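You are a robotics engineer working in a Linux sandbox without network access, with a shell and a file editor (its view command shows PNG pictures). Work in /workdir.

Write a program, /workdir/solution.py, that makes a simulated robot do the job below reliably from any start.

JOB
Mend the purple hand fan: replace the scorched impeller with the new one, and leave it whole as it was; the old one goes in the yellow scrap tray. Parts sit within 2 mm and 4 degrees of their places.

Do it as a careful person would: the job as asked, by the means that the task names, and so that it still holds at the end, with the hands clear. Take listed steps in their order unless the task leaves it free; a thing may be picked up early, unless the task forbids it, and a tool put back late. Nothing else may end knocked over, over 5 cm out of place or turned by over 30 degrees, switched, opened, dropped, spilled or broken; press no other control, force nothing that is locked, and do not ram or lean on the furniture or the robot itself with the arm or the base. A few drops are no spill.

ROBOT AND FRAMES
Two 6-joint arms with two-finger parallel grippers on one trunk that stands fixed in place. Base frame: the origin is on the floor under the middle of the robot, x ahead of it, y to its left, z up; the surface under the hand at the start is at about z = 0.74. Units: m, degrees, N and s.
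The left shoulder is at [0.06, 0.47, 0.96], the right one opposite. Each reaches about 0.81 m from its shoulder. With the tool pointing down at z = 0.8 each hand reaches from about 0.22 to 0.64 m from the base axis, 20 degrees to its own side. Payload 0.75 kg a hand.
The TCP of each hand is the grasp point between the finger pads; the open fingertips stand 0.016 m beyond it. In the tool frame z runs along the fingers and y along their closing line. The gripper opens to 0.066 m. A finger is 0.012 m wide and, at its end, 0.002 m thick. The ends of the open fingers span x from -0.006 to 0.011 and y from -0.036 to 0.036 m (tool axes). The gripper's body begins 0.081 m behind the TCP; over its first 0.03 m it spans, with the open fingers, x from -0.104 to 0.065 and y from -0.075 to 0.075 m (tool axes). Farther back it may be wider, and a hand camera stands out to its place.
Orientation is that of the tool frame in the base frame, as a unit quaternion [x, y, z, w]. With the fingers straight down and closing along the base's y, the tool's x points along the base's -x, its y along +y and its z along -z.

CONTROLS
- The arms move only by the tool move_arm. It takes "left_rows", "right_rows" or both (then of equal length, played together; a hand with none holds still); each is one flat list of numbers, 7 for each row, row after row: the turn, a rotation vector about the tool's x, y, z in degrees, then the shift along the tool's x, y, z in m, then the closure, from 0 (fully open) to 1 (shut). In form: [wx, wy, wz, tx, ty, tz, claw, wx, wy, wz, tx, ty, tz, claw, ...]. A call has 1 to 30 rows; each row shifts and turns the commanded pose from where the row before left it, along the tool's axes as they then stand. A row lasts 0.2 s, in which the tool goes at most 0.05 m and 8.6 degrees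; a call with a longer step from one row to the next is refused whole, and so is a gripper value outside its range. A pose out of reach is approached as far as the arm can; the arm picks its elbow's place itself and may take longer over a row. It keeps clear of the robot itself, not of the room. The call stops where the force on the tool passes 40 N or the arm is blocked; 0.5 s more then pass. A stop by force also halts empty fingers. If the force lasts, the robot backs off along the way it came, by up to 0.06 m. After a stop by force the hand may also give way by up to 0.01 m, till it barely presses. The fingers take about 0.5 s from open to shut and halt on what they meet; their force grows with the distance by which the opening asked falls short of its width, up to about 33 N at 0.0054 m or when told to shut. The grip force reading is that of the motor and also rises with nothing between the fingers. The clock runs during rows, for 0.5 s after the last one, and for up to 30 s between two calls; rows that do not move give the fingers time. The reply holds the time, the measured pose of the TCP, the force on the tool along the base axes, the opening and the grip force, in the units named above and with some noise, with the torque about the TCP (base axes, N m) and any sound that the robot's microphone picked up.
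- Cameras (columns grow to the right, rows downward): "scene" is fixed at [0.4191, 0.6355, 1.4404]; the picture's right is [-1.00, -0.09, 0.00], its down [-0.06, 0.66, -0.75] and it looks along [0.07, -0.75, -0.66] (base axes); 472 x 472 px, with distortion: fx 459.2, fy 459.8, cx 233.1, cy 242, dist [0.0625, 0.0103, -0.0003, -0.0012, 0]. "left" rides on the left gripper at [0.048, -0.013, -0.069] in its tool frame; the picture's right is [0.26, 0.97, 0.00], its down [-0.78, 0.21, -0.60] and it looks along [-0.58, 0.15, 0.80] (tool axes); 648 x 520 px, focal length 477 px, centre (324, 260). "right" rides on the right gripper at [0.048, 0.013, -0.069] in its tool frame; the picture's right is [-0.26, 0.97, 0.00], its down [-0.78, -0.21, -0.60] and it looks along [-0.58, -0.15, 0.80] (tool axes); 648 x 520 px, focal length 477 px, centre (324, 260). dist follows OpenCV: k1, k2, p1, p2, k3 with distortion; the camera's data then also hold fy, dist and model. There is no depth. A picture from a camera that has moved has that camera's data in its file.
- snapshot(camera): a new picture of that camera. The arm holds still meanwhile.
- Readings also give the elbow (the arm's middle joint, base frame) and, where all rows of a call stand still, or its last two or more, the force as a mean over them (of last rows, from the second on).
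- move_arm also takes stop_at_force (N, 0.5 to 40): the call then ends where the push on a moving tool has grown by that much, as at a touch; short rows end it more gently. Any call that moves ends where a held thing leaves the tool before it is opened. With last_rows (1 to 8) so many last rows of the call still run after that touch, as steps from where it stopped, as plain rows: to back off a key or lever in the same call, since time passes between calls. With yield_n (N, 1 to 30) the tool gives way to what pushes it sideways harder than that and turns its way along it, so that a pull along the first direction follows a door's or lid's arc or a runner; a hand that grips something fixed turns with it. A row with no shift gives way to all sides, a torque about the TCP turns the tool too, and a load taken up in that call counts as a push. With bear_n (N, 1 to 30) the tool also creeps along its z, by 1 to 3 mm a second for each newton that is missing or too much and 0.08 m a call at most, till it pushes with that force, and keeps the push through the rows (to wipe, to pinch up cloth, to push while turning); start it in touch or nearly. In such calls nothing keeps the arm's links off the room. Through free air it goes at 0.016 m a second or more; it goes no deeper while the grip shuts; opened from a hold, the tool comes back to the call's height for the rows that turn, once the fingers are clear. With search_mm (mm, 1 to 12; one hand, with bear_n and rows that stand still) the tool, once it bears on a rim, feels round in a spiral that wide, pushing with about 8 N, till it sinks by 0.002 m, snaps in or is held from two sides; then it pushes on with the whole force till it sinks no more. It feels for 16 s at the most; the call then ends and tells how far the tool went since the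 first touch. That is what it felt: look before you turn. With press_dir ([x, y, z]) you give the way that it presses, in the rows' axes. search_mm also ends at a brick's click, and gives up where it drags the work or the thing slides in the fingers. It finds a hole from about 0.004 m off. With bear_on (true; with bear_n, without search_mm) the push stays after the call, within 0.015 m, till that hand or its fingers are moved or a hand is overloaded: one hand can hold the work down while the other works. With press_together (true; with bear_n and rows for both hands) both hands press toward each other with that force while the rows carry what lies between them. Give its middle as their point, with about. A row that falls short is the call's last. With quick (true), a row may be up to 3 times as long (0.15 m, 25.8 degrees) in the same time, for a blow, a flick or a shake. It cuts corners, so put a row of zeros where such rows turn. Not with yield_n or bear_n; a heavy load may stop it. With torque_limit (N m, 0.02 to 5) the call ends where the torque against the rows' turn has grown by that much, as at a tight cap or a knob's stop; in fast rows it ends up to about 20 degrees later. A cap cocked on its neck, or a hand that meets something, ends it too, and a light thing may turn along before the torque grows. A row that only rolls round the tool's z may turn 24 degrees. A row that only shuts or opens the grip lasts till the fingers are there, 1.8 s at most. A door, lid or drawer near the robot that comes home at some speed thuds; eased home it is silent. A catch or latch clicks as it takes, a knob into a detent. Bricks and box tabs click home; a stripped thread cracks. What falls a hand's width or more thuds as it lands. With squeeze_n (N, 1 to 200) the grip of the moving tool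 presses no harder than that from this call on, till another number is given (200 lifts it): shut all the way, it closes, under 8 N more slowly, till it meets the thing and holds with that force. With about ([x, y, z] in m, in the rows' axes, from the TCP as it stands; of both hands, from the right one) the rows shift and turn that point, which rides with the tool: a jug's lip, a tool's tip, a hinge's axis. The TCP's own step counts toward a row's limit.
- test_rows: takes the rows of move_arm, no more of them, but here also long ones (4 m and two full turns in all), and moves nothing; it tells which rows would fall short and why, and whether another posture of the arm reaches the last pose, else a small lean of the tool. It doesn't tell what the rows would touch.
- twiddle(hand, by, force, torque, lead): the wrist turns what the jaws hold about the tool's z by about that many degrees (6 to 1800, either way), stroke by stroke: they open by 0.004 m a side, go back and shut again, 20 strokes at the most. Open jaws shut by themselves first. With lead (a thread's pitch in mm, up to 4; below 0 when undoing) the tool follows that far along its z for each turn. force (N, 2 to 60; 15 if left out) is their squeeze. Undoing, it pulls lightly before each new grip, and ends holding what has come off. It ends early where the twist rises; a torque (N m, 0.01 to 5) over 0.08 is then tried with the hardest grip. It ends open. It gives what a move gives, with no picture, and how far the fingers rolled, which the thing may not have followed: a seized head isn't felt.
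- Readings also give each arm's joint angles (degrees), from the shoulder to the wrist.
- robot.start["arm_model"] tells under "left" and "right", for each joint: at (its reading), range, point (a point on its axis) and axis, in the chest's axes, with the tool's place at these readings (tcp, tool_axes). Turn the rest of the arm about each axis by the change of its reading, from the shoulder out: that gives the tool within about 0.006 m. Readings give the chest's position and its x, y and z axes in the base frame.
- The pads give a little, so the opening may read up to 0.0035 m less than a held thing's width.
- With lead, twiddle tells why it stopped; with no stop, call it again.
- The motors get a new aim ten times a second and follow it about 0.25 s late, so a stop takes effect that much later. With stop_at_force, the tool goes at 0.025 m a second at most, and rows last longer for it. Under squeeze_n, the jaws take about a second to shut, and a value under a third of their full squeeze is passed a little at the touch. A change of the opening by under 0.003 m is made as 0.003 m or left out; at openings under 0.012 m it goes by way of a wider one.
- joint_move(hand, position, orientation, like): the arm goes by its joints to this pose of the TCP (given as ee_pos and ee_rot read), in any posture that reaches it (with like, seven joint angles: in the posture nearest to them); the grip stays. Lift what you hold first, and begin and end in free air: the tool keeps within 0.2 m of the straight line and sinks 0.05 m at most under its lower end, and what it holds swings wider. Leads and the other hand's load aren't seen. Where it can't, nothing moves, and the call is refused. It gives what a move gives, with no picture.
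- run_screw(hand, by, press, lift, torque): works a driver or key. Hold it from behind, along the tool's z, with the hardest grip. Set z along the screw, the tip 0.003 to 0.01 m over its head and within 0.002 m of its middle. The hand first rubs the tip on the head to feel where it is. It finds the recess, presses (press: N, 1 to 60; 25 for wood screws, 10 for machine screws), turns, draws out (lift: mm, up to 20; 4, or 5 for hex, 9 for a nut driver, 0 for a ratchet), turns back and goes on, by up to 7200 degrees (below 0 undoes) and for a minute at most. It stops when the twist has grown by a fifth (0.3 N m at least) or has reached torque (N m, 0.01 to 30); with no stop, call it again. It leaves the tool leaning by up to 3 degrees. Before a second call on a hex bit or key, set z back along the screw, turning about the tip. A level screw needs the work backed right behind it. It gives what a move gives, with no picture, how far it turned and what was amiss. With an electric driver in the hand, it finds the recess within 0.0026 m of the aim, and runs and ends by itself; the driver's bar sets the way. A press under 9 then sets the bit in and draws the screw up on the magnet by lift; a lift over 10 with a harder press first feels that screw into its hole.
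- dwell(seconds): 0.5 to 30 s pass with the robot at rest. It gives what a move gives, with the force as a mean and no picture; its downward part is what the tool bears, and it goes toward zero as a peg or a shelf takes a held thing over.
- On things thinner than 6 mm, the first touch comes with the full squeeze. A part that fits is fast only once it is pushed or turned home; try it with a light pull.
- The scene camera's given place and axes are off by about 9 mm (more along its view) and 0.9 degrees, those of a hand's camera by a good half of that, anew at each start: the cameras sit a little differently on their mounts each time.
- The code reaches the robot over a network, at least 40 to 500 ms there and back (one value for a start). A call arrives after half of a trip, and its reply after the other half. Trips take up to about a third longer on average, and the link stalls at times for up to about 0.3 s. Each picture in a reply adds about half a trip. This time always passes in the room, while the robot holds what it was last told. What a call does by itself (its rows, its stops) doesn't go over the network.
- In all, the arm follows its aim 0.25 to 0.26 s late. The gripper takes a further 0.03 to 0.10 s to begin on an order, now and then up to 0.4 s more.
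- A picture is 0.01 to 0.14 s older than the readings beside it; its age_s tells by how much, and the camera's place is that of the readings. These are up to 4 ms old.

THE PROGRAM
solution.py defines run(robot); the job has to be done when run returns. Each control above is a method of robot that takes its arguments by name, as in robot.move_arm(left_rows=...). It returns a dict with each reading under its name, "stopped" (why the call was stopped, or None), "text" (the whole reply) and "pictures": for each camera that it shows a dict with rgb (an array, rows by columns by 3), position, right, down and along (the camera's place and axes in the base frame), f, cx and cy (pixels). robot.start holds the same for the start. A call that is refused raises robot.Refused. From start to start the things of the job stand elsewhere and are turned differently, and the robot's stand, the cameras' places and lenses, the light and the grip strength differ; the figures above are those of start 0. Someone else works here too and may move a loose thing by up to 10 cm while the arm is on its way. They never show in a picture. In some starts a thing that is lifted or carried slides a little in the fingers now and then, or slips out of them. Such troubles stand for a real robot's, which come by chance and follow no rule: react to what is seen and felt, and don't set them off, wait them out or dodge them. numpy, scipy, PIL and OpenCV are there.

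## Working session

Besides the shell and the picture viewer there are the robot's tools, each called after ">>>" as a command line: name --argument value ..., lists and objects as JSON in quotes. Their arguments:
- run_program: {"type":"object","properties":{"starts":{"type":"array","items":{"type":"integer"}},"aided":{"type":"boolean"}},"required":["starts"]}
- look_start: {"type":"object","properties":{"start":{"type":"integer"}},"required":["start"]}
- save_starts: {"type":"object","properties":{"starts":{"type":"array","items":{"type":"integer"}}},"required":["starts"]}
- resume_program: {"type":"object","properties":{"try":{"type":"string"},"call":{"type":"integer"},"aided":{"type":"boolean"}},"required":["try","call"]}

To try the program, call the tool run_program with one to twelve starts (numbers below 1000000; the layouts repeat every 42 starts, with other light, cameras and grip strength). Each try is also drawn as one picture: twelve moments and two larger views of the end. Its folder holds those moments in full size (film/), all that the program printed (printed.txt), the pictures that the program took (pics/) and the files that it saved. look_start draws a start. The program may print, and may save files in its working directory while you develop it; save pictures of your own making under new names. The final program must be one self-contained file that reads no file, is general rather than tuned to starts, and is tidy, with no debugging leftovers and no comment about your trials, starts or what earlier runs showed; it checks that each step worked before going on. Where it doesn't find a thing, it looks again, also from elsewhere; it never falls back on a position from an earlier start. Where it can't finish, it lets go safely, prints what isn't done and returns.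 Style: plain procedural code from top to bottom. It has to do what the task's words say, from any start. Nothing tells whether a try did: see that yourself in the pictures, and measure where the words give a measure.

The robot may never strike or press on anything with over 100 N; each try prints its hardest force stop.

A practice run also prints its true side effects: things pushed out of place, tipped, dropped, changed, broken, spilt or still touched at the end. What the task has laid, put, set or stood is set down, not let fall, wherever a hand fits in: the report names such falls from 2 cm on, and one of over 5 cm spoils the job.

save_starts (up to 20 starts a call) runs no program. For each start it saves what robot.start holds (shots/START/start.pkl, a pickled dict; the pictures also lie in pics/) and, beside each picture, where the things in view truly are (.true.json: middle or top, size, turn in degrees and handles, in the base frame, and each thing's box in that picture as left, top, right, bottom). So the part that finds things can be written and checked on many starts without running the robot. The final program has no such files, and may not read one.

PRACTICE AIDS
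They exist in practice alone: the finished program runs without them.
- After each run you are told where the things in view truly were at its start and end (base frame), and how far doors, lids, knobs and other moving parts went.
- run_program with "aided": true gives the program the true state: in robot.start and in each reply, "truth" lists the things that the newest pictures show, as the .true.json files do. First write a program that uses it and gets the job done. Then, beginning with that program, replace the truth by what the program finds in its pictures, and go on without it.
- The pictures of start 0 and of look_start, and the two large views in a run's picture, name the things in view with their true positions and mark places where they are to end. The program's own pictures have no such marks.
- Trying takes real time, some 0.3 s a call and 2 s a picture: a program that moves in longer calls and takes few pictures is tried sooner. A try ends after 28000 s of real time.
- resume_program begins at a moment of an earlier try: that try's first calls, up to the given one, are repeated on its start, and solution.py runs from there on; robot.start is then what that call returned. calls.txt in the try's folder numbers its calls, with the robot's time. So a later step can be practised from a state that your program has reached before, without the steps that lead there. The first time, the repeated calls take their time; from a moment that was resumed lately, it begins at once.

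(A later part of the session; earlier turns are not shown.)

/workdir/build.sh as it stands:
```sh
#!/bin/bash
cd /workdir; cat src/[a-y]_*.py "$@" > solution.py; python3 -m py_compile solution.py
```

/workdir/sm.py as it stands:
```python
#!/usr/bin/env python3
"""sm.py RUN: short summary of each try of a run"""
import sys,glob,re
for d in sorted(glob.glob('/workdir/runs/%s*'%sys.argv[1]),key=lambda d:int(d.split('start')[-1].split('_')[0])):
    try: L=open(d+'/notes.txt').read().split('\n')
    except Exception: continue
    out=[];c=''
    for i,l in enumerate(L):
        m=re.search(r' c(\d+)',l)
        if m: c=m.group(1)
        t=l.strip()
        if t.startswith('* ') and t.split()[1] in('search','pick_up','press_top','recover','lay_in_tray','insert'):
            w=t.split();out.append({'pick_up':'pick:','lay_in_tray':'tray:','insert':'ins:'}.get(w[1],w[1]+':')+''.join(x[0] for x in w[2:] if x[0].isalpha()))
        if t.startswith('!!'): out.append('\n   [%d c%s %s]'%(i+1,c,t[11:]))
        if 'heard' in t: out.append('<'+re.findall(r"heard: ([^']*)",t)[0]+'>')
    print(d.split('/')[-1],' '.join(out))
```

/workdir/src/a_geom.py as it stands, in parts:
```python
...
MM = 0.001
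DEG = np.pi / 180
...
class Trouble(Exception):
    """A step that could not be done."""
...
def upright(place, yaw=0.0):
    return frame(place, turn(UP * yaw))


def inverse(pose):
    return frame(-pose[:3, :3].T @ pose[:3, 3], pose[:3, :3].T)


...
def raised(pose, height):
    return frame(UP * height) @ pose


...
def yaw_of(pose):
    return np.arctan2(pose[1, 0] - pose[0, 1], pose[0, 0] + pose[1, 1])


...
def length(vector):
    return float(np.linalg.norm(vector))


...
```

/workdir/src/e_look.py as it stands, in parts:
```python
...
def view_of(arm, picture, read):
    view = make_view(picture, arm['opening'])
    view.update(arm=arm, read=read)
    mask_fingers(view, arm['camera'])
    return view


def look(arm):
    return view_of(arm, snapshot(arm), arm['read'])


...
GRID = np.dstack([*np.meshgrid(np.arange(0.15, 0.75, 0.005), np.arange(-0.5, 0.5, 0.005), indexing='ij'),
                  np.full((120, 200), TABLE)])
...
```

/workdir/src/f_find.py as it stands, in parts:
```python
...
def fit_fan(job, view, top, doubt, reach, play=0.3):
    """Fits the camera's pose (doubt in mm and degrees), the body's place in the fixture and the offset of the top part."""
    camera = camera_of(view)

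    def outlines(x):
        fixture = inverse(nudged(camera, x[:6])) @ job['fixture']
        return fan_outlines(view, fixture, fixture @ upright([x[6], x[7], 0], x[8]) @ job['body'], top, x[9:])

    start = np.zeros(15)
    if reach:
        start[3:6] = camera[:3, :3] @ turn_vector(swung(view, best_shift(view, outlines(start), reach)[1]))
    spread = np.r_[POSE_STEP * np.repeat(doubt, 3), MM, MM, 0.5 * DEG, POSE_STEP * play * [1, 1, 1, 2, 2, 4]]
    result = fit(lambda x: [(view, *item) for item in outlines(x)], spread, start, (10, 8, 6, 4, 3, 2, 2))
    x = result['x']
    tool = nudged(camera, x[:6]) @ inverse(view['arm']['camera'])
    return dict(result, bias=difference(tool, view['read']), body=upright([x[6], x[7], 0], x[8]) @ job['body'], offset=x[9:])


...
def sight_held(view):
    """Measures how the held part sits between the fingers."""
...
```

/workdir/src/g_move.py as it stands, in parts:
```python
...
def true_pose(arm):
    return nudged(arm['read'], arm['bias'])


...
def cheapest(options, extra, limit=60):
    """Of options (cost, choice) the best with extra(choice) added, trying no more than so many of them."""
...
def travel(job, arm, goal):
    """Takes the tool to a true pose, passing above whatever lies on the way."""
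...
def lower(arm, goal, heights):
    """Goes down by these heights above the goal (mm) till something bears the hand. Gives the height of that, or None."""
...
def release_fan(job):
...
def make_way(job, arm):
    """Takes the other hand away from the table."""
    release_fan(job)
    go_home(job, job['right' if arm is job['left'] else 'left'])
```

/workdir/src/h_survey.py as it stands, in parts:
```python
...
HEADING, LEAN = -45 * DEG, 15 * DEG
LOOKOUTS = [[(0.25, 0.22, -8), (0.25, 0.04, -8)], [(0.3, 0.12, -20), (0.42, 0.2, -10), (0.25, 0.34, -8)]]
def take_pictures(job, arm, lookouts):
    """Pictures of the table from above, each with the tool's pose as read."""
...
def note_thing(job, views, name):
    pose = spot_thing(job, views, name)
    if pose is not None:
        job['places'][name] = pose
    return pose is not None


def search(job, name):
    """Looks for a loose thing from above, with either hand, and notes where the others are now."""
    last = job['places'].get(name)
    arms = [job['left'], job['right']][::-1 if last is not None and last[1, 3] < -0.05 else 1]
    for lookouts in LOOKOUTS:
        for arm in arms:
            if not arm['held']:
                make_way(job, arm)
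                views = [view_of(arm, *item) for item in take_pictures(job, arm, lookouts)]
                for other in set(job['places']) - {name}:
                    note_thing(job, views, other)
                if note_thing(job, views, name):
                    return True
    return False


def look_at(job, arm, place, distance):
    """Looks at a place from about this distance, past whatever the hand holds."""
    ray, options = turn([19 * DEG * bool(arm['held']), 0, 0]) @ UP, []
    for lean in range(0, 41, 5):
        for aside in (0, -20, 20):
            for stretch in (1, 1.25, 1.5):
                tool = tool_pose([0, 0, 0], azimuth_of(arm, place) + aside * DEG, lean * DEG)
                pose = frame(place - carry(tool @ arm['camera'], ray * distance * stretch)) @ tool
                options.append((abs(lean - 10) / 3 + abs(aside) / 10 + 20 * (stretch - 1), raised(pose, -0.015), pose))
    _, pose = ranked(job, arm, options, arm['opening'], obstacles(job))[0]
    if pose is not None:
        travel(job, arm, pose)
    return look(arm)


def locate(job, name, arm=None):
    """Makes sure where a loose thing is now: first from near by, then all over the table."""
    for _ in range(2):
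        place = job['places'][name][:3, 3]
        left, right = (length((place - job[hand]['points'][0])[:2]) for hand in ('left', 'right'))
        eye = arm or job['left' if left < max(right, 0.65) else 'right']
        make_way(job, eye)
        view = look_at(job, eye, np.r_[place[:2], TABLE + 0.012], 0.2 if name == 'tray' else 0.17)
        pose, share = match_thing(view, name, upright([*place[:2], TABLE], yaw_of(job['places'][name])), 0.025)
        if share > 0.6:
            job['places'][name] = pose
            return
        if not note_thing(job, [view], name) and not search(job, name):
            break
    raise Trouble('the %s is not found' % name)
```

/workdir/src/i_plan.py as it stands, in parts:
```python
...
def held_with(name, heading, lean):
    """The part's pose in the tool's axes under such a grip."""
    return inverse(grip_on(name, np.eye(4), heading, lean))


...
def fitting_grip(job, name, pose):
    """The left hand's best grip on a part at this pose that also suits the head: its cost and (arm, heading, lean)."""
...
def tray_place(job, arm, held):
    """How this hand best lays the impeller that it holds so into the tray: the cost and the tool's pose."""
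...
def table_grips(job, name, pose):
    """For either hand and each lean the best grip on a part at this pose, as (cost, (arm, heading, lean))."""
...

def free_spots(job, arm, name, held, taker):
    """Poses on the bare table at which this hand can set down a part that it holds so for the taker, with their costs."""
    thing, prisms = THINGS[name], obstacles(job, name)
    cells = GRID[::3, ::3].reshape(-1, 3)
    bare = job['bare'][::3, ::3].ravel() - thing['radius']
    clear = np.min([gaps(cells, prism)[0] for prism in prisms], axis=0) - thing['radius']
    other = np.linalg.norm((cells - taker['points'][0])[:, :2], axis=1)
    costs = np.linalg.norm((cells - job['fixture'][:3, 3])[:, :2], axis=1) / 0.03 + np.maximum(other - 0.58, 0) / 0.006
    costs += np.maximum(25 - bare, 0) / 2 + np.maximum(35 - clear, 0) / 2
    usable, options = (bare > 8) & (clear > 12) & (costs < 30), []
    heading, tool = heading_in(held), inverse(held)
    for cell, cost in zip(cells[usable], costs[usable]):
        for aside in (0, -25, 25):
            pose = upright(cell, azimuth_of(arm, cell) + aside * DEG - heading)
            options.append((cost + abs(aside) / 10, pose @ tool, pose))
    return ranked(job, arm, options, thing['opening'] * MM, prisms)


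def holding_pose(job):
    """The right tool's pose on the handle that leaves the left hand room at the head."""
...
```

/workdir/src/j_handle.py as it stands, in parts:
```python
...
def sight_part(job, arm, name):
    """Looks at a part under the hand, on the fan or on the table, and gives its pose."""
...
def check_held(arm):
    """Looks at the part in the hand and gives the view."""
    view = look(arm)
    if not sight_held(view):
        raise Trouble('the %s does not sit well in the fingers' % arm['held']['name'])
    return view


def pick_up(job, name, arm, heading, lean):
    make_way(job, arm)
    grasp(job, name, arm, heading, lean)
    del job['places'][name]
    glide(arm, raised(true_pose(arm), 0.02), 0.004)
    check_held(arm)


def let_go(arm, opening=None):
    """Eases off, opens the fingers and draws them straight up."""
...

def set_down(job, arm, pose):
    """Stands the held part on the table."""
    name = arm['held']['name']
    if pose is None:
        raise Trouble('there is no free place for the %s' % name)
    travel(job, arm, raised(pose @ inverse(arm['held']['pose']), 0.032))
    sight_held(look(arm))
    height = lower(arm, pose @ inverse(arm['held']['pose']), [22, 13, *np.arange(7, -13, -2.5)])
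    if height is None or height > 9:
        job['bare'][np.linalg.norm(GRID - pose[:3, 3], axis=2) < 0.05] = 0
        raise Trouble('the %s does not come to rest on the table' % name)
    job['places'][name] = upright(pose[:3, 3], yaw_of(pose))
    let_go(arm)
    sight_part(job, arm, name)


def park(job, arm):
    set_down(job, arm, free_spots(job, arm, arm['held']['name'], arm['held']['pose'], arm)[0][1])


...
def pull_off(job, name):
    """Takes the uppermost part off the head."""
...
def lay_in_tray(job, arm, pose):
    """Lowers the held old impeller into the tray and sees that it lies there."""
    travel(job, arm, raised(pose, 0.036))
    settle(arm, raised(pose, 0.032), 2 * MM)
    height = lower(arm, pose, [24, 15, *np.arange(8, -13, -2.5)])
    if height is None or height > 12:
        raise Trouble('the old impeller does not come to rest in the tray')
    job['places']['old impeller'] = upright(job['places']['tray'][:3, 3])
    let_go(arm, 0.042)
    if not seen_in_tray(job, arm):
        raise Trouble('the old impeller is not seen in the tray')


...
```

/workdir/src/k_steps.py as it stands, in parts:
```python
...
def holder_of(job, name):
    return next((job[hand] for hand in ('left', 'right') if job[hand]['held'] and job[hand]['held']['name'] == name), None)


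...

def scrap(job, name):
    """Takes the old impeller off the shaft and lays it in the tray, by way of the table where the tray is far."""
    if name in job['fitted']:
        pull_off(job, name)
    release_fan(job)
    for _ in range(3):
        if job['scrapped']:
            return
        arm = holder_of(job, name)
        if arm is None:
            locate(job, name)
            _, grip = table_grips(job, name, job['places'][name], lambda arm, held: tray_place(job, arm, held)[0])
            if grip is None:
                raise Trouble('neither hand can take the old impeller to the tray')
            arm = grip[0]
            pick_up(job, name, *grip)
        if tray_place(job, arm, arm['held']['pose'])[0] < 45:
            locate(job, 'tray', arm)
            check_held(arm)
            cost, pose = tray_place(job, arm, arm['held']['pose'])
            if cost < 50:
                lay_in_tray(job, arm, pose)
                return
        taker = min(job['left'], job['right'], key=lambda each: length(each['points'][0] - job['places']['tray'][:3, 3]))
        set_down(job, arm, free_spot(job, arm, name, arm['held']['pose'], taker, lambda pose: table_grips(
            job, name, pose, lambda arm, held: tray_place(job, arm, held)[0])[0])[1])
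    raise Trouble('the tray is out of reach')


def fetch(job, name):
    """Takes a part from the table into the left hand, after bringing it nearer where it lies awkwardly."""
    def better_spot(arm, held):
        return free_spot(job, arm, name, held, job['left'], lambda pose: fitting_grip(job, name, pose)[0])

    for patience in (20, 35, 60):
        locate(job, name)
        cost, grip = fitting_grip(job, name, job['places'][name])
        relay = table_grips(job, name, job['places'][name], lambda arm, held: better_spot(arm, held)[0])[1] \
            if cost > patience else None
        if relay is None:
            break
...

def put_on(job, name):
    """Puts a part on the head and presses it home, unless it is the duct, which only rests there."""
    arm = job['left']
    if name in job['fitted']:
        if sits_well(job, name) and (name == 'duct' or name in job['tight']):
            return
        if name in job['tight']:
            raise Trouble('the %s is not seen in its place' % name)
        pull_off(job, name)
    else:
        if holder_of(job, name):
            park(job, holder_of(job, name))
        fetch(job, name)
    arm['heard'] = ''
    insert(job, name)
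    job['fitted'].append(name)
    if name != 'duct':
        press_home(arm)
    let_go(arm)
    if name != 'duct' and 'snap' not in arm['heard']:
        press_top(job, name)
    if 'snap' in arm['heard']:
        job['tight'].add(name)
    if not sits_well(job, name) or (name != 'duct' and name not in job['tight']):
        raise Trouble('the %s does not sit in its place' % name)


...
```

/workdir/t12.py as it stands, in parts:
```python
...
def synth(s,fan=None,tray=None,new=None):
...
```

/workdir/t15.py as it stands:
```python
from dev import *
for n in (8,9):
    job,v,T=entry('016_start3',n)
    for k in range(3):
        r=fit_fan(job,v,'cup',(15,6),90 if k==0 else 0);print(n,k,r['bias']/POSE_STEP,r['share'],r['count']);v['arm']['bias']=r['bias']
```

```bash
cd /workdir; cat > ed.py <<'E'
def sub(p,a,b,n=1):
    s=open(p).read();assert s.count(a)>=1,(p,a);open(p,'w').write(s.replace(a,b) if n==0 else s.replace(a,b,n))
def cut(p,a,b,new):
    s=open(p).read();i=s.index(a);j=s.index(b,i) if b else len(s);open(p,'w').write(s[:i]+new+s[j:])
E
python3 - <<'E'
from ed import *
sub('src/f_find.py',"spread, start, (10, 8, 6, 4, 3, 2, 2))","spread, start, (10, 8, 6) * (1 + reach // 40) + (4, 3, 2, 2))")
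cut('src/k_steps.py','def scrap','def put_on','''def scrap(job, name):
    """Takes the old impeller off the shaft and lays it in the tray, by way of the table where the tray is far."""
    if name in job['fitted']:
        pull_off(job, name)
    release_fan(job)
    for _ in range(3):
        if job['scrapped']:
            return
        if holder_of(job, name) is None:
            locate(job, name)
            _, grip = scrap_grip(job, job['places'][name], {})
            if grip is None:
                raise Trouble('neither hand can take the old impeller to the tray')
            pick_up(job, name, *grip)
        arm = holder_of(job, name)
        if tray_place(job, arm, arm['held']['pose'])[0] < 45:
            locate(job, 'tray', arm)
            check_held(arm)
            cost, pose = tray_place(job, arm, arm['held']['pose'])
            if cost < 55:
                lay_in_tray(job, arm, pose)
                return
        taker = min(job['left'], job['right'], key=lambda each: length(each['points'][0] - job['places']['tray'][:3, 3]))
        spots, known = free_spots(job, arm, name, arm['held']['pose'], taker), {}
        set_down(job, arm, cheapest(spots, lambda pose: min(scrap_grip(job, pose, known)[0], 100), 20)[1])
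    raise Trouble('the tray is out of reach')


def fetch(job, name):
    """Takes a part from the table into the left hand, after bringing it nearer where it lies awkwardly."""
    for patience in (20, 35, 60):
        locate(job, name)
        cost, grip = fitting_grip(job, name, job['places'][name])
        relay = None
        if cost > patience:
            _, relay = cheapest(table_grips(job, name, job['places'][name]),
                                lambda each: free_spots(job, each[0], name, held_with(name, *each[1:]), job['left'])[0][0])
        if relay is None:
            break
        pick_up(job, name, *relay)
        spots = free_spots(job, relay[0], name, relay[0]['held']['pose'], job['left'])
        set_down(job, relay[0], cheapest(spots, lambda pose: min(fitting_grip(job, name, pose)[0], 100))[1])
    if grip is None or relay is not None:
        raise Trouble('the %s is out of reach' % name)
    pick_up(job, name, *grip)


''')
sub('src/i_plan.py','def free_spots','''def scrap_grip(job, pose, known):
    """The best grip on the old impeller at this pose for laying it in the tray; known keeps what each lean costs there."""
    def onward(grip):
        arm, heading, lean = grip
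        if (arm['hand'], lean) not in known:
            known[arm['hand'], lean] = tray_place(job, arm, held_with('old impeller', heading, lean))[0]
        return known[arm['hand'], lean]

    return cheapest(table_grips(job, 'old impeller', pose), onward)


def free_spots''')
cut('src/j_handle.py','def set_down','def park','''def set_down(job, arm, pose):
    """Stands the held part on the table."""
    name = arm['held']['name']
    if pose is None:
        raise Trouble('there is no free place for the %s' % name)
    travel(job, arm, raised(pose @ inverse(arm['held']['pose']), 0.032))
    sight_held(look(arm))
    if not touch_down(arm, pose, [22, 13]):
        job['bare'][np.linalg.norm(GRID - pose[:3, 3], axis=2) < 0.05] = 0
        raise Trouble('the %s does not come to rest on the table' % name)
    job['places'][name] = upright(pose[:3, 3], yaw_of(pose))
    let_go(arm)
    sight_part(job, arm, name)


''')
sub('src/j_handle.py','def set_down','''def touch_down(arm, pose, heights):
    """Lowers the held part towards a pose till it rests. Tells whether it does so at about the right height."""
    height = lower(arm, pose @ inverse(arm['held']['pose']), [*heights, *np.arange(7, -13, -2.5)])
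    if height is not None and height > 7 and sight_held(look(arm)):
        height = ((true_pose(arm) @ arm['held']['pose'])[2, 3] - pose[2, 3]) / MM
    return height is not None and height < 9


def set_down''')
cut('src/j_handle.py','    height = lower(arm, pose, [24, 15',"        raise Trouble('the old impeller does not come",'''    if not touch_down(arm, pose @ arm['held']['pose'], [24, 15]):
''')
cut('src/h_survey.py','def search','def look_at','''def search(job, name):
    """Looks for a loose thing from above, with either hand, and notes where the others are now."""
    last = job['places'].get(name)
    arms = [job['left'], job['right']][::-1 if last is not None and last[1, 3] < -0.05 else 1]
    for lookouts in LOOKOUTS:
        for arm in arms:
            make_way(job, arm)
            views = [view_of(arm, *item) for item in take_pictures(job, arm, lookouts)]
            for other in set(job['places']) - {name}:
                note_thing(job, views, other)
            if note_thing(job, views, name):
                return True
    return False


''')
sub('src/h_survey.py','''        if not note_thing(job, [view], name) and not search(job, name):
            break
''','''        if note_thing(job, [view], name):
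            continue
        if eye['held']:
            park(job, eye)
            search(job, name)
            raise Trouble('the %s is not where it was' % name)
        if not search(job, name):
            break
''')
E
python3 t15.py; cat > t16.py <<'E'
from t12 import *
def G(g): return g and (g[0]['hand'][0],round(g[1]/DEG),round(g[2]/DEG))
def P(p): return p is not None and tuple(np.round(p[:2,3]/MM).astype(int).tolist())
def plan(job,tag):
    t=time.time();L,R=job['left'],job['right'];out=[tag]
    job['fitted']=['old impeller','duct','cup']
    hp=holding_pose(job);R['read']=hp;R['pushing']=16
    for n in('cup','duct'):
        job['fitted'].pop();c,p=free_spots(job,L,n,held_with(n,HEADING,LEAN),L)[0];out+=[n,'%.0f'%c,P(p)]
        if p is not None: job['places'][n]=p
    job['fitted'].pop();R['pushing']=0;n='old impeller';held=held_with(n,HEADING,LEAN)
    c,p=tray_place(job,L,held);out+=['| trayL %.0f'%c]
    if c>=45:
        taker=min(L,R,key=lambda e:length(e['points'][0]-job['places']['tray'][:3,3]));known={}
        c,p=cheapest(free_spots(job,L,n,held,taker),lambda pose:min(scrap_grip(job,pose,known)[0],100),20)
        c2,g=scrap_grip(job,p,{});out+=['via',P(p),'%.0f'%c2,G(g)]
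    n='new impeller';c,g=fitting_grip(job,n,job['places'][n]);out+=['| new %.0f'%c,G(g)]
    if c>20:
        c,relay=cheapest(table_grips(job,n,job['places'][n]),lambda e:free_spots(job,e[0],n,held_with(n,*e[1:]),L)[0][0]);out+=['relay %.0f'%c,G(relay)]
        if relay:
            c,p=cheapest(free_spots(job,relay[0],n,held_with(n,*relay[1:]),L),lambda pose:min(fitting_grip(job,n,pose)[0],100));out+=[P(p),'%.0f'%fitting_grip(job,n,p)[0]]
    del job['places'][n];job['fitted'].append(n)
    for n in('duct','cup'):
        if n in job['places']: out+=['|%.0f'%fitting_grip(job,n,job['places'][n])[0]];del job['places'][n];job['fitted'].append(n)
    print(*out,'%.1fs'%(time.time()-t),flush=True)
if __name__=='__main__':
    for s in range(31): plan(synth(s),s)
    for fan in((505,145),(505,195),(505,45),(505,-5),(355,-5),(355,45),(455,-5)): plan(synth(2,fan=fan,new=(fan[0]-120,fan[1]-100)),fan)
E
timeout 570 python3 t16.py
```

```text
8 0 [ 1.68  1.73 -1.22 -2.33 -3.5   4.51] [np.float64(0.98), np.float64(0.8181818181818182), np.float64(0.9851851851851852)] [49, 36, 133]
8 1 [ 1.62  1.72 -1.25 -2.33 -3.52  4.51] [np.float64(0.98), np.float64(0.8181818181818182), np.float64(0.9851851851851852)] [49, 36, 133]
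8 2 [ 1.62  1.69 -1.29 -2.32 -3.52  4.51] [np.float64(0.98), np.float64(0.8181818181818182), np.float64(0.9851851851851852)] [49, 36, 133]
9 0 [ 1.85  1.9  -0.97 -2.33 -3.61  4.44] [np.float64(0.9743589743589743), np.float64(0.8636363636363636), np.float64(0.9851851851851852)] [76, 38, 133]
9 1 [ 1.78  1.88 -1.02 -2.33 -3.63  4.44] [np.float64(0.9743589743589743), np.float64(0.8636363636363636), np.float64(0.9851851851851852)] [76, 38, 133]
9 2 [ 1.79  1.89 -1.01 -2.33 -3.63  4.44] [np.float64(0.9743589743589743), np.float64(0.8636363636363636), np.float64(0.9851851851851852)] [76, 38, 133]
0 cup 4 (345, 115) duct 4 (525, 190) | trayL inf via (360, 25) 13 ('r', 70, 15) | new 4 ('l', -45, 25) |0 |0 2.1s
1 cup 4 (345, 115) duct 4 (525, 190) | trayL inf via (360, 25) 13 ('r', 70, 15) | new inf None relay 4 ('r', 14, 15) (360, 25) 0 |0 |0 2.4s
2 cup 4 (300, 145) duct 4 (510, 115) | trayL 22 | new 8 ('l', 212, 20) |0 |0 0.3s
3 cup 4 (285, 145) duct 4 (510, 145) | trayL 15 | new 3 ('l', 264, 20) |0 |0 0.4s
4 cup 4 (390, 100) duct 4 (435, 190) | trayL inf via (405, -5) 21 ('r', 62, 15) | new inf None relay 4 ('r', 21, 15) (405, 10) 1 |0 |0 2.2s
5 cup 4 (300, 145) duct 4 (510, 115) | trayL 22 | new 2 ('l', 264, 15) |0 |0 0.3s
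6 cup 4 (345, 190) duct 4 (555, 205) | trayL 22 | new 2 ('l', -45, 15) |0 |0 0.3s
7 cup 4 (345, 160) duct 4 (390, 250) | trayL 22 | new 0 ('l', -45, 15) |0 |0 0.3s
8 cup 4 (465, 85) duct 4 (375, 220) | trayL 17 | new 1 ('l', -45, 15) |0 |0 0.2s
9 cup 4 (525, 145) duct 4 (390, 145) | trayL 9 | new inf None relay 10 ('r', 28, 15) (285, -95) 0 |0 |0 0.6s
10 cup 4 (345, 40) duct 4 (390, 145) | trayL inf via (360, -50) 6 ('r', 69, 15) | new inf None relay 7 ('r', 13, 10) (315, -50) 1 |0 |0 1.9s
11 cup 4 (525, 145) duct 4 (300, 160) | trayL 15 | new 14 ('l', 212, 20) |0 |0 0.3s
12 cup 4 (510, 160) duct 4 (405, 220) | trayL 11 | new 2 ('l', 264, 15) |0 |0 0.3s
13 cup 4 (465, 85) duct 4 (435, 190) | trayL 17 | new 11 ('l', 212, 15) |0 |0 0.3s
14 cup 4 (390, 250) duct 4 (555, 205) | trayL 22 | new 2 ('l', -45, 15) |0 |0 0.4s
15 cup 4 (450, 280) duct 8 (525, 340) | trayL 8 | new 1 ('l', -45, 15) |0 |0 0.3s
16 cup 4 (420, 250) duct 7 (510, 280) | trayL 9 | new 1 ('l', -45, 15) |0 |0 0.3s
17 cup 4 (300, 100) duct 4 (450, 160) | trayL inf via (300, 10) 4 ('r', 81, 15) | new inf None relay 5 ('r', 23, 10) (300, 10) 1 |0 |0 1.7s
18 cup 4 (345, 190) duct 4 (555, 205) | trayL 22 | new 2 ('l', -45, 15) |0 |0 0.3s
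19 cup 4 (570, 220) duct 4 (345, 205) | trayL 15 | new 4 ('l', 264, 20) |0 |0 0.4s
20 cup 4 (300, 100) duct 4 (450, 160) | trayL inf via (300, 10) 4 ('r', 81, 15) | new 4 ('l', 264, 15) |0 |0 1.4s
21 cup 4 (285, 145) duct 4 (510, 145) | trayL 16 | new 3 ('l', -45, 15) |0 |0 0.3s
22 cup 4 (300, 145) duct 4 (510, 115) | trayL 22 | new 10 ('l', 212, 25) |0 |0 0.3s
23 cup 4 (300, 100) duct 4 (450, 160) | trayL inf via (300, 10) 4 ('r', 81, 15) | new inf None relay 4 ('r', 21, 15) (300, 10) 1 |0 |0 1.7s
24 cup 4 (465, 85) duct 4 (435, 190) | trayL 20 | new 14 ('l', 212, 20) |0 |0 0.3s
25 cup 4 (345, 70) duct 4 (525, 145) | trayL 10 | new inf None relay 15 ('r', 24, 20) (285, 130) 2 |0 |0 0.4s
26 cup 4 (465, 85) duct 4 (435, 190) | trayL 17 | new inf None relay 14 ('r', 30, 5) (285, -110) 0 |0 |0 0.8s
27 cup 4 (345, 115) duct 4 (525, 190) | trayL inf via (285, 40) 13 ('r', 84, 15) | new 2 ('l', 264, 15) |0 |0 1.7s
28 cup 4 (285, 145) duct 4 (510, 145) | trayL 15 | new 2 ('l', 264, 15) |0 |0 0.3s
29 cup 4 (285, -20) duct 4 (465, 100) | trayL inf via (300, -110) 3 ('r', 79, 15) | new 2 ('l', 264, 15) |0 |0 0.6s
30 cup 4 (300, 145) duct 4 (480, 190) | trayL 22 | new 1 ('l', -45, 15) |0 |0 0.3s
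(505, 145) cup 4 (390, 160) duct 4 (585, 235) | trayL inf via (405, -35) 37 ('r', 62, 15) | new 2 ('l', -45, 15) |0 |0 1.4s
(505, 195) cup 4 (390, 205) duct 4 (600, 265) | trayL 28 | new 2 ('l', -45, 15) |0 |0 0.4s
(505, 45) cup 4 (390, 55) duct 4 (435, 145) | trayL inf via (315, 10) 15 ('r', 78, 15) | new 2 ('l', 264, 15) |0 |0 1.6s
(505, -5) cup 4 (390, 10) duct 4 (435, 100) | trayL inf via (315, -35) 7 ('r', 78, 15) | new 7 ('l', 264, 30) |2 |2 1.4s
(355, -5) cup 4 (420, 100) duct 4 (285, 100) | trayL inf via (450, -20) 6 ('r', 36, 15) | new 13 ('l', 212, 20) |0 |0 0.6s
(355, 45) cup 4 (285, 145) duct 4 (465, 55) | trayL 25 | new 13 ('l', 212, 20) |0 |0 0.2s
(455, -5) cup 4 (345, -5) duct 4 (375, 85) | trayL inf via (285, 70) 3 ('r', 83, 15) | new 3 ('l', 264, 20) |0 |0 0.4s
```

```bash
cd /workdir; ./build.sh x_dev.py
```

```text
(no output)
```

>>> run_program --starts '[1,3,4,6,7,8,9,10,11,12,24,25]' --aided true

```text
start 1: the program ran to its end; ended at 538 s after 332 calls; force stops 0; side effects: none; picture: runs/017_start1/film.png
truly, at the start (base frame, m): air duct middle [0.455, 0.095, 0.792], turned -90.0 degrees; new impeller middle [0.495, -0.203, 0.747], turned 137.0 degrees; rear cup middle [0.455, 0.095, 0.796], turned -90.0 degrees; scorched impeller middle [0.455, 0.095, 0.791], turned -90.0 degrees; yellow scrap tray top [0.57, -0.055, 0.744], turned -90.0 degrees; rejected hand fan middle [0.455, 0.038, 0.768], turned -90.0 degrees; yellow scrap tray middle [0.57, -0.055, 0.752], turned -90.0 degrees; guide pillar middle [0.56, -0.378, 0.766], turned -90.0 degrees
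truly, at the end (base frame, m): air duct middle [0.455, 0.095, 0.792], turned -91.0 degrees; new impeller middle [0.455, 0.095, 0.791], turned 167.0 degrees; rear cup middle [0.455, 0.095, 0.796], turned -90.0 degrees; scorched impeller middle [0.584, -0.055, 0.751], turned -134.0 degrees; yellow scrap tray top [0.57, -0.054, 0.744], turned -90.0 degrees; guide pillar middle [0.56, -0.378, 0.766], turned -90.0 degrees; guide pillar middle [0.56, -0.423, 0.766], turned -90.0 degrees; guide pillar middle [0.56, -0.468, 0.766], turned -90.0 degrees; pillar block middle [0.56, -0.445, 0.748], turned -90.0 degrees; guide pillar middle [0.56, -0.513, 0.766], turned -90.0 degrees; rejected hand fan middle [0.455, 0.038, 0.768], turned -90.0 degrees; core insert middle [0.645, -0.43, 0.756], turned -90.0 degrees
The fan is mended and the scorched impeller lies in the tray.

start 3: the program ran to its end; ended at 88 s after 57 calls; force stops 0; side effects: none; picture: runs/017_start3/film.png
truly, at the start (base frame, m): air duct middle [0.405, 0.145, 0.792], turned -90.0 degrees; new impeller middle [0.352, -0.093, 0.747], turned 118.0 degrees; rear cup middle [0.405, 0.145, 0.796], turned -90.0 degrees; scorched impeller middle [0.405, 0.145, 0.791], turned -90.0 degrees; yellow scrap tray top [0.52, -0.005, 0.744], turned -90.0 degrees; rejected hand fan middle [0.405, 0.088, 0.768], turned -90.0 degrees; yellow scrap tray middle [0.52, -0.005, 0.752], turned -90.0 degrees
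truly, at the end (base frame, m): air duct middle [0.405, 0.145, 0.792], turned -90.0 degrees; rear cup middle [0.405, 0.145, 0.796], turned -90.0 degrees; scorched impeller middle [0.405, 0.145, 0.791], turned -90.0 degrees; yellow scrap tray top [0.52, -0.005, 0.744], turned -90.0 degrees; guide pillar middle [0.51, -0.373, 0.766], turned -90.0 degrees; guide pillar middle [0.51, -0.328, 0.766], turned -90.0 degrees; guide pillar middle [0.51, -0.418, 0.766], turned -90.0 degrees; guide pillar middle [0.51, -0.463, 0.766], turned -90.0 degrees; pillar block middle [0.51, -0.395, 0.748], turned -90.0 degrees; rejected hand fan middle [0.405, 0.088, 0.768], turned -90.0 degrees; core insert middle [0.595, -0.38, 0.756], turned -90.0 degrees; core insert middle [0.595, -0.455, 0.756], turned -90.0 degrees
Trouble: the right arm was stopped: out of reach
Trouble: the right arm was stopped: out of reach
Trouble: the right arm was stopped: out of reach
Trouble: the right arm was stopped: out of reach
Trouble: the right arm was stopped: out of reach
Trouble: the right arm was stopped: out of reach
Not done: take off the rear cup; take off the air duct; put the scorched impeller in the tray; fit the new impeller; put back the air duct; put back the rear cup

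start 4: the program ran to its end; ended at 460 s after 300 calls; force stops 0; side effects: none; picture: runs/017_start4/film.png
truly, at the start (base frame, m): air duct middle [0.505, 0.095, 0.792], turned -90.0 degrees; new impeller middle [0.498, -0.121, 0.747], turned 156.0 degrees; rear cup middle [0.505, 0.095, 0.796], turned -90.0 degrees; scorched impeller middle [0.505, 0.095, 0.791], turned -90.0 degrees; yellow scrap tray top [0.62, -0.055, 0.744], turned -90.0 degrees; rejected hand fan middle [0.505, 0.038, 0.768], turned -90.0 degrees
truly, at the end (base frame, m): air duct middle [0.505, 0.095, 0.792], turned -91.0 degrees; new impeller middle [0.505, 0.095, 0.791], turned 167.0 degrees; rear cup middle [0.505, 0.095, 0.796], turned -90.0 degrees; scorched impeller middle [0.619, -0.055, 0.751], turned -133.0 degrees; yellow scrap tray top [0.621, -0.051, 0.744], turned -90.0 degrees; guide pillar middle [0.61, -0.377, 0.766], turned -90.0 degrees; guide pillar middle [0.61, -0.422, 0.766], turned -90.0 degrees; guide pillar middle [0.61, -0.467, 0.766], turned -90.0 degrees; pillar block middle [0.61, -0.445, 0.748], turned -90.0 degrees; guide pillar middle [0.61, -0.512, 0.766], turned -90.0 degrees
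The fan is mended and the scorched impeller lies in the tray.

start 6: the program ran to its end; ended at 688 s after 395 calls; force stops 0; side effects: none; picture: runs/017_start6/film.png
truly, at the start (base frame, m): air duct middle [0.455, 0.145, 0.792], turned -90.0 degrees; new impeller middle [0.357, 0.092, 0.747], turned -139.0 degrees; rear cup middle [0.455, 0.145, 0.796], turned -90.0 degrees; scorched impeller middle [0.455, 0.145, 0.791], turned -90.0 degrees; yellow scrap tray top [0.57, -0.005, 0.744], turned -90.0 degrees; rejected hand fan middle [0.455, 0.088, 0.768], turned -90.0 degrees; yellow scrap tray middle [0.57, -0.005, 0.752], turned -90.0 degrees; guide pillar middle [0.56, -0.328, 0.766], turned -90.0 degrees; guide pillar middle [0.56, -0.373, 0.766], turned -90.0 degrees; pillar block middle [0.56, -0.395, 0.748], turned -90.0 degrees; guide pillar middle [0.56, -0.418, 0.766], turned -90.0 degrees
truly, at the end (base frame, m): air duct middle [0.456, 0.145, 0.792], turned -91.0 degrees; new impeller middle [0.456, 0.145, 0.791], turned -142.0 degrees; rear cup middle [0.456, 0.145, 0.796], turned -91.0 degrees; scorched impeller middle [0.579, -0.009, 0.751], turned -117.0 degrees; yellow scrap tray top [0.572, -0.004, 0.744], turned -90.0 degrees; guide pillar middle [0.56, -0.373, 0.766], turned -90.0 degrees; guide pillar middle [0.56, -0.328, 0.766], turned -90.0 degrees; guide pillar middle [0.56, -0.418, 0.766], turned -90.0 degrees; pillar block middle [0.56, -0.395, 0.748], turned -90.0 degrees; guide pillar middle [0.56, -0.463, 0.766], turned -90.0 degrees; rejected hand fan middle [0.455, 0.088, 0.768], turned -91.0 degrees; core insert middle [0.645, -0.38, 0.756], turned -90.0 degrees
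Trouble: the tray is out of reach
The fan is mended and the scorched impeller lies in the tray.

start 7: the program ran to its end; ended at 376 s after 266 calls; force stops 0; side effects: none; picture: runs/017_start7/film.png
truly, at the start (base frame, m): air duct middle [0.455, 0.145, 0.792], turned -90.0 degrees; new impeller middle [0.495, 0.252, 0.747], turned 121.0 degrees; rear cup middle [0.455, 0.145, 0.796], turned -90.0 degrees; scorched impeller middle [0.455, 0.145, 0.791], turned -90.0 degrees; yellow scrap tray top [0.57, -0.005, 0.744], turned -90.0 degrees; rejected hand fan middle [0.455, 0.088, 0.768], turned -90.0 degrees; yellow scrap tray middle [0.57, -0.005, 0.752], turned -90.0 degrees; guide pillar middle [0.56, -0.328, 0.766], turned -90.0 degrees
truly, at the end (base frame, m): air duct middle [0.455, 0.145, 0.792], turned -91.0 degrees; new impeller middle [0.455, 0.145, 0.791], turned 115.0 degrees; rear cup middle [0.455, 0.145, 0.796], turned -91.0 degrees; scorched impeller middle [0.58, -0.008, 0.751], turned -86.0 degrees; yellow scrap tray top [0.567, -0.002, 0.744], turned -90.0 degrees; guide pillar middle [0.56, -0.373, 0.766], turned -90.0 degrees; guide pillar middle [0.56, -0.328, 0.766], turned -90.0 degrees; guide pillar middle [0.56, -0.418, 0.766], turned -90.0 degrees; pillar block middle [0.56, -0.395, 0.748], turned -90.0 degrees; guide pillar middle [0.56, -0.463, 0.766], turned -90.0 degrees; rejected hand fan middle [0.455, 0.088, 0.768], turned -90.0 degrees; core insert middle [0.645, -0.38, 0.756], turned -90.0 degrees
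The fan is mended and the scorched impeller lies in the tray.

start 8: the program ran to its end; ended at 96 s after 53 calls; force stops 0; side effects: none; picture: runs/017_start8/film.png
truly, at the start (base frame, m): air duct middle [0.355, 0.095, 0.792], turned -90.0 degrees; new impeller middle [0.465, 0.181, 0.747], turned -47.0 degrees; rear cup middle [0.355, 0.095, 0.796], turned -90.0 degrees; scorched impeller middle [0.355, 0.095, 0.791], turned -90.0 degrees; yellow scrap tray top [0.47, -0.055, 0.744], turned -90.0 degrees; rejected hand fan middle [0.355, 0.038, 0.768], turned -90.0 degrees; yellow scrap tray middle [0.47, -0.055, 0.752], turned -90.0 degrees; hand fan leaflet middle [0.669, 0.022, 0.873], turned -90.0 degrees; guide pillar middle [0.46, -0.378, 0.766], turned -90.0 degrees; guide pillar middle [0.46, -0.423, 0.766], turned -90.0 degrees
truly, at the end (base frame, m): air duct middle [0.355, 0.095, 0.792], turned -90.0 degrees; new impeller middle [0.465, 0.181, 0.747], turned -47.0 degrees; rear cup middle [0.355, 0.095, 0.796], turned -90.0 degrees; scorched impeller middle [0.355, 0.095, 0.791], turned -90.0 degrees; yellow scrap tray top [0.47, -0.055, 0.744], turned -90.0 degrees; guide pillar middle [0.46, -0.378, 0.766], turned -90.0 degrees; guide pillar middle [0.46, -0.423, 0.766], turned -90.0 degrees; guide pillar middle [0.46, -0.468, 0.766], turned -90.0 degrees; pillar block middle [0.46, -0.445, 0.748], turned -90.0 degrees; guide pillar middle [0.46, -0.513, 0.766], turned -90.0 degrees; core insert middle [0.545, -0.43, 0.756], turned -90.0 degrees; core insert middle [0.545, -0.505, 0.756], turned -90.0 degrees; rejected hand fan middle [0.355, 0.038, 0.768], turned -90.0 degrees; yellow scrap tray middle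 [0.47, -0.055, 0.752], turned -90.0 degrees
Trouble: the right arm was stopped: out of reach
Trouble: the right arm was stopped: out of reach
Trouble: the right arm was stopped: out of reach
Trouble: the right arm was stopped: out of reach
Trouble: the right arm was stopped: out of reach
Trouble: the right arm was stopped: out of reach
Not done: take off the rear cup; take off the air duct; put the scorched impeller in the tray; fit the new impeller; put back the air duct; put back the rear cup

start 9: the program ran to its end; ended at 90 s after 52 calls; force stops 0; side effects: none; picture: runs/017_start9/film.png
truly, at the start (base frame, m): air duct middle [0.455, 0.045, 0.792], turned -90.0 degrees; new impeller middle [0.358, -0.166, 0.747], turned -164.0 degrees; rear cup middle [0.455, 0.045, 0.796], turned -90.0 degrees; yellow scrap tray top [0.344, 0.02, 0.744], turned -9.0 degrees; rejected hand fan middle [0.455, -0.012, 0.768], turned -90.0 degrees; yellow scrap tray middle [0.344, 0.02, 0.752], turned -9.0 degrees; hand fan leaflet middle [0.675, -0.088, 0.873], turned -111.0 degrees
truly, at the end (base frame, m): air duct middle [0.455, 0.045, 0.792], turned -90.0 degrees; new impeller middle [0.358, -0.166, 0.747], turned -164.0 degrees; rear cup middle [0.455, 0.045, 0.796], turned -90.0 degrees; scorched impeller middle [0.455, 0.045, 0.791], turned -90.0 degrees; yellow scrap tray top [0.344, 0.02, 0.744], turned -9.0 degrees; guide pillar middle [0.56, -0.427, 0.766], turned -90.0 degrees; guide pillar middle [0.56, -0.472, 0.766], turned -90.0 degrees; guide pillar middle [0.56, -0.517, 0.766], turned -90.0 degrees; pillar block middle [0.56, -0.495, 0.748], turned -90.0 degrees; guide pillar middle [0.56, -0.562, 0.766], turned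 -90.0 degrees; yellow scrap tray middle [0.344, 0.02, 0.752], turned -9.0 degrees
Trouble: the right arm was stopped: out of reach
Trouble: the right arm was stopped: out of reach
Trouble: the right arm was stopped: out of reach
Trouble: the right arm was stopped: out of reach
Trouble: the right arm was stopped: out of reach
Trouble: the right arm was stopped: out of reach
Not done: take off the rear cup; take off the air duct; put the scorched impeller in the tray; fit the new impeller; put back the air duct; put back the rear cup

start 10: the program ran to its end; ended at 85 s after 54 calls; force stops 0; side effects: none; picture: runs/017_start10/film.png
truly, at the start (base frame, m): air duct middle [0.455, 0.045, 0.792], turned -90.0 degrees; new impeller middle [0.35, -0.3, 0.747], turned 94.0 degrees; rear cup middle [0.455, 0.045, 0.796], turned -90.0 degrees; scorched impeller middle [0.455, 0.045, 0.791], turned -90.0 degrees; yellow scrap tray top [0.57, -0.105, 0.744], turned -90.0 degrees; rejected hand fan middle [0.455, -0.012, 0.768], turned -90.0 degrees; yellow scrap tray middle [0.57, -0.105, 0.752], turned -90.0 degrees; guide pillar middle [0.56, -0.427, 0.766], turned -90.0 degrees; guide pillar middle [0.56, -0.472, 0.766], turned -90.0 degrees; pillar block middle [0.56, -0.495, 0.748], turned -90.0 degrees; guide pillar middle [0.56, -0.517, 0.766], turned -90.0 degrees
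truly, at the end (base frame, m): air duct middle [0.455, 0.045, 0.792], turned -90.0 degrees; new impeller middle [0.35, -0.3, 0.747], turned 94.0 degrees; rear cup middle [0.455, 0.045, 0.796], turned -90.0 degrees; scorched impeller middle [0.455, 0.045, 0.791], turned -90.0 degrees; yellow scrap tray top [0.57, -0.105, 0.744], turned -90.0 degrees; guide pillar middle [0.56, -0.427, 0.766], turned -90.0 degrees; guide pillar middle [0.56, -0.472, 0.766], turned -90.0 degrees; guide pillar middle [0.56, -0.517, 0.766], turned -90.0 degrees; pillar block middle [0.56, -0.495, 0.748], turned -90.0 degrees; guide pillar middle [0.56, -0.562, 0.766], turned -90.0 degrees
Trouble: the right arm was stopped: out of reach
Trouble: the right arm was stopped: out of reach
Trouble: the right arm was stopped: out of reach
Trouble: the right arm was stopped: out of reach
Trouble: the right arm was stopped: out of reach
Trouble: the right arm was stopped: out of reach
Not done: take off the rear cup; take off the air duct; put the scorched impeller in the tray; fit the new impeller; put back the air duct; put back the rear cup

start 11: the program ran to its end; ended at 115 s after 63 calls; force stops 0; side effects: none; picture: runs/017_start11/film.png
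truly, at the start (base frame, m): air duct middle [0.405, 0.145, 0.792], turned -90.0 degrees; new impeller middle [0.237, 0.1, 0.747], turned 102.0 degrees; rear cup middle [0.405, 0.145, 0.796], turned -90.0 degrees; scorched impeller middle [0.405, 0.145, 0.791], turned -90.0 degrees; yellow scrap tray top [0.52, -0.005, 0.744], turned -90.0 degrees; rejected hand fan middle [0.405, 0.088, 0.768], turned -90.0 degrees; yellow scrap tray middle [0.52, -0.005, 0.752], turned -90.0 degrees; guide pillar middle [0.51, -0.328, 0.766], turned -90.0 degrees; hand fan leaflet middle [0.687, 0.075, 0.873], turned -90.0 degrees; guide pillar middle [0.51, -0.373, 0.766], turned -90.0 degrees
truly, at the end (base frame, m): air duct middle [0.405, 0.145, 0.792], turned -90.0 degrees; new impeller middle [0.237, 0.1, 0.747], turned 102.0 degrees; rear cup middle [0.405, 0.145, 0.796], turned -90.0 degrees; scorched impeller middle [0.405, 0.145, 0.791], turned -90.0 degrees; yellow scrap tray top [0.52, -0.005, 0.744], turned -90.0 degrees; guide pillar middle [0.51, -0.373, 0.766], turned -90.0 degrees; guide pillar middle [0.51, -0.328, 0.766], turned -90.0 degrees; guide pillar middle [0.51, -0.418, 0.766], turned -90.0 degrees; pillar block middle [0.51, -0.395, 0.748], turned -90.0 degrees; guide pillar middle [0.51, -0.463, 0.766], turned -90.0 degrees; rejected hand fan middle [0.405, 0.088, 0.768], turned -90.0 degrees; core insert middle [0.595, -0.38, 0.756], turned -90.0 degrees; core insert middle [0.595, -0.455, 0.756], turned -90.0 degrees
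Trouble: the right arm was stopped: out of reach
Trouble: the right arm was stopped: out of reach
Trouble: the right arm was stopped: out of reach
Trouble: the right arm was stopped: out of reach
Trouble: the right arm was stopped: out of reach
Trouble: the right arm was stopped: out of reach
Not done: take off the rear cup; take off the air duct; put the scorched impeller in the tray; fit the new impeller; put back the air duct; put back the rear cup

start 12: the program ran to its end; ended at 455 s after 279 calls; force stops 0; side effects: none; picture: runs/017_start12/film.png
truly, at the start (base frame, m): air duct middle [0.405, 0.095, 0.792], turned -90.0 degrees; new impeller middle [0.284, 0.1, 0.747], turned 73.0 degrees; rear cup middle [0.405, 0.095, 0.796], turned -90.0 degrees; scorched impeller middle [0.405, 0.095, 0.791], turned -90.0 degrees; yellow scrap tray top [0.301, -0.096, 0.744], turned -93.0 degrees; yellow scrap tray middle [0.301, -0.096, 0.752], turned -93.0 degrees; rejected hand fan middle [0.405, 0.038, 0.768], turned -90.0 degrees; guide pillar middle [0.51, -0.423, 0.766], turned -90.0 degrees
truly, at the end (base frame, m): air duct middle [0.405, 0.095, 0.792], turned -102.0 degrees; new impeller middle [0.405, 0.095, 0.791], turned 64.0 degrees; rear cup middle [0.405, 0.095, 0.796], turned -91.0 degrees; scorched impeller middle [0.313, -0.105, 0.751], turned -83.0 degrees; yellow scrap tray top [0.303, -0.098, 0.744], turned -93.0 degrees; guide pillar middle [0.51, -0.378, 0.766], turned -90.0 degrees; guide pillar middle [0.51, -0.423, 0.766], turned -90.0 degrees; guide pillar middle [0.51, -0.468, 0.766], turned -90.0 degrees; pillar block middle [0.51, -0.445, 0.748], turned -90.0 degrees; guide pillar middle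 [0.51, -0.513, 0.766], turned -90.0 degrees; yellow scrap tray middle [0.303, -0.098, 0.752], turned -93.0 degrees; core insert middle [0.595, -0.43, 0.756], turned -90.0 degrees; rejected hand fan middle [0.405, 0.038, 0.768], turned -90.0 degrees; core insert middle [0.595, -0.505, 0.756], turned -90.0 degrees
Trouble: the tray is not where it was
The fan is mended and the scorched impeller lies in the tray.

start 24: the program ran to its end; ended at 87 s after 53 calls; force stops 0; side effects: none; picture: runs/017_start24/film.png
truly, at the start (base frame, m): air duct middle [0.355, 0.095, 0.792], turned -90.0 degrees; new impeller middle [0.236, 0.139, 0.747], turned 63.0 degrees; rear cup middle [0.355, 0.095, 0.796], turned -90.0 degrees; scorched impeller middle [0.355, 0.095, 0.791], turned -90.0 degrees; yellow scrap tray top [0.328, -0.138, 0.744], turned 152.0 degrees; yellow scrap tray middle [0.328, -0.138, 0.752], turned 152.0 degrees; rejected hand fan middle [0.355, 0.038, 0.768], turned -90.0 degrees; hand fan leaflet middle [0.624, -0.017, 0.873], turned -106.0 degrees
truly, at the end (base frame, m): air duct middle [0.355, 0.095, 0.792], turned -90.0 degrees; new impeller middle [0.236, 0.139, 0.747], turned 63.0 degrees; rear cup middle [0.355, 0.095, 0.796], turned -90.0 degrees; scorched impeller middle [0.355, 0.095, 0.791], turned -90.0 degrees; yellow scrap tray top [0.328, -0.138, 0.744], turned 152.0 degrees; guide pillar middle [0.46, -0.378, 0.766], turned -90.0 degrees; guide pillar middle [0.46, -0.423, 0.766], turned -90.0 degrees; guide pillar middle [0.46, -0.468, 0.766], turned -90.0 degrees; pillar block middle [0.46, -0.445, 0.748], turned -90.0 degrees; guide pillar middle [0.46, -0.513, 0.766], turned -90.0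 degrees; yellow scrap tray middle [0.328, -0.138, 0.752], turned 152.0 degrees; core insert middle [0.545, -0.43, 0.756], turned -90.0 degrees; core insert middle [0.545, -0.505, 0.756], turned -90.0 degrees; rejected hand fan middle [0.355, 0.038, 0.768], turned -90.0 degrees
Trouble: the right arm was stopped: out of reach
Trouble: the right arm was stopped: out of reach
Trouble: the right arm was stopped: out of reach
Trouble: the right arm was stopped: out of reach
Trouble: the right arm was stopped: out of reach
Trouble: the right arm was stopped: out of reach
Not done: take off the rear cup; take off the air duct; put the scorched impeller in the tray; fit the new impeller; put back the air duct; put back the rear cup

start 25: the program ran to its end; ended at 542 s after 366 calls; force stops 0; side effects: none; picture: runs/017_start25/film.png
truly, at the start (base frame, m): air duct middle [0.455, 0.045, 0.792], turned -90.0 degrees; new impeller middle [0.548, -0.038, 0.747], turned -102.0 degrees; rear cup middle [0.455, 0.045, 0.796], turned -90.0 degrees; scorched impeller middle [0.455, 0.045, 0.791], turned -90.0 degrees; yellow scrap tray top [0.321, -0.052, 0.744], turned -92.0 degrees; yellow scrap tray middle [0.321, -0.052, 0.752], turned -92.0 degrees; rejected hand fan middle [0.455, -0.012, 0.768], turned -90.0 degrees; hand fan leaflet middle [0.702, -0.08, 0.873], turned -90.0 degrees
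truly, at the end (base frame, m): air duct middle [0.455, 0.045, 0.792], turned -90.0 degrees; new impeller middle [0.455, 0.045, 0.791], turned -38.0 degrees; rear cup middle [0.455, 0.045, 0.796], turned -90.0 degrees; scorched impeller middle [0.322, -0.058, 0.751], turned -79.0 degrees; yellow scrap tray top [0.321, -0.053, 0.744], turned -92.0 degrees; guide pillar middle [0.56, -0.428, 0.766], turned -90.0 degrees; guide pillar middle [0.56, -0.473, 0.766], turned -90.0 degrees; guide pillar middle [0.56, -0.518, 0.766], turned -90.0 degrees; yellow scrap tray middle [0.321, -0.053, 0.752], turned -92.0 degrees; pillar block middle [0.56, -0.495, 0.748], turned -90.0 degrees; guide pillar middle [0.56, -0.563, 0.766], turned -90.0 degrees
Trouble: the head is not seen under the cup
Trouble: the head is not seen under the cup
The fan is mended and the scorched impeller lies in the tray.
```

```bash
cd /workdir; ./sm.py 017
```

```text
017_start1 <pop> <pop> pick:oir tray:r pick:nir pick:nil ins:ni <snap> pick:dl ins:d pick:cl ins:c <snap>
017_start3 
   [40 c22 the right arm was stopped: out of reach] recover:c 
   [51 c28 the right arm was stopped: out of reach] recover:c 
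   [62 c34 the right arm was stopped: out of reach] recover:c 
   [73 c40 the right arm was stopped: out of reach] recover:c 
   [84 c46 the right arm was stopped: out of reach] recover:c 
   [95 c52 the right arm was stopped: out of reach] recover:c
017_start4 <pop> <pop> pick:oir tray:r pick:nir pick:nil ins:ni <snap> pick:dl ins:d pick:cl ins:c <snap>
017_start6 <pop> <pop> pick:oir search:oi pick:oir 
   [299 c197 the tray is out of reach] recover:oi pick:oir pick:oir tray:r pick:nil ins:ni <snap> pick:dl ins:d pick:cl ins:c <snap>
017_start7 <pop> <pop> pick:oil tray:l pick:nil ins:ni <snap> pick:dl ins:d pick:cl ins:c <snap>
017_start8 
   [37 c22 the right arm was stopped: out of reach] recover:c 
   [48 c28 the right arm was stopped: out of reach] recover:c 
   [59 c34 the right arm was stopped: out of reach] recover:c 
   [69 c39 the right arm was stopped: out of reach] recover:c 
   [79 c44 the right arm was stopped: out of reach] recover:c 
   [89 c49 the right arm was stopped: out of reach] recover:c
017_start9 
   [37 c22 the right arm was stopped: out of reach] recover:c 
   [48 c28 the right arm was stopped: out of reach] recover:c 
   [58 c33 the right arm was stopped: out of reach] recover:c 
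   [68 c38 the right arm was stopped: out of reach] recover:c 
   [78 c43 the right arm was stopped: out of reach] recover:c 
   [88 c48 the right arm was stopped: out of reach] recover:c
017_start10 
   [39 c22 the right arm was stopped: out of reach] recover:c 
   [50 c28 the right arm was stopped: out of reach] recover:c 
   [60 c33 the right arm was stopped: out of reach] recover:c 
   [70 c38 the right arm was stopped: out of reach] recover:c 
   [81 c44 the right arm was stopped: out of reach] recover:c 
   [92 c50 the right arm was stopped: out of reach] recover:c
017_start11 
   [41 c23 the right arm was stopped: out of reach] recover:c 
   [53 c30 the right arm was stopped: out of reach] recover:c 
   [64 c36 the right arm was stopped: out of reach] recover:c 
   [77 c44 the right arm was stopped: out of reach] recover:c 
   [90 c51 the right arm was stopped: out of reach] recover:c 
   [102 c58 the right arm was stopped: out of reach] recover:c
017_start12 <pop> <pop> search:t 
   [206 c137 the tray is not where it was] recover:oi pick:oil tray:l pick:nil ins:ni <snap> pick:dl ins:d pick:cl ins:c <snap>
017_start24 
   [38 c22 the right arm was stopped: out of reach] recover:c 
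   [50 c29 the right arm was stopped: out of reach] recover:c 
   [60 c34 the right arm was stopped: out of reach] recover:c 
   [70 c39 the right arm was stopped: out of reach] recover:c 
   [80 c44 the right arm was stopped: out of reach] recover:c 
   [90 c49 the right arm was stopped: out of reach] recover:c
017_start25 <pop> <pop> tray:l pick:nir pick:nil ins:ni <snap> pick:dl ins:d pick:cl ins:c 
   [410 c271 the head is not seen under the cup] recover:c pick:cl ins:c 
   [470 c307 the head is not seen under the cup] recover:c pick:cl ins:c <snap>
```

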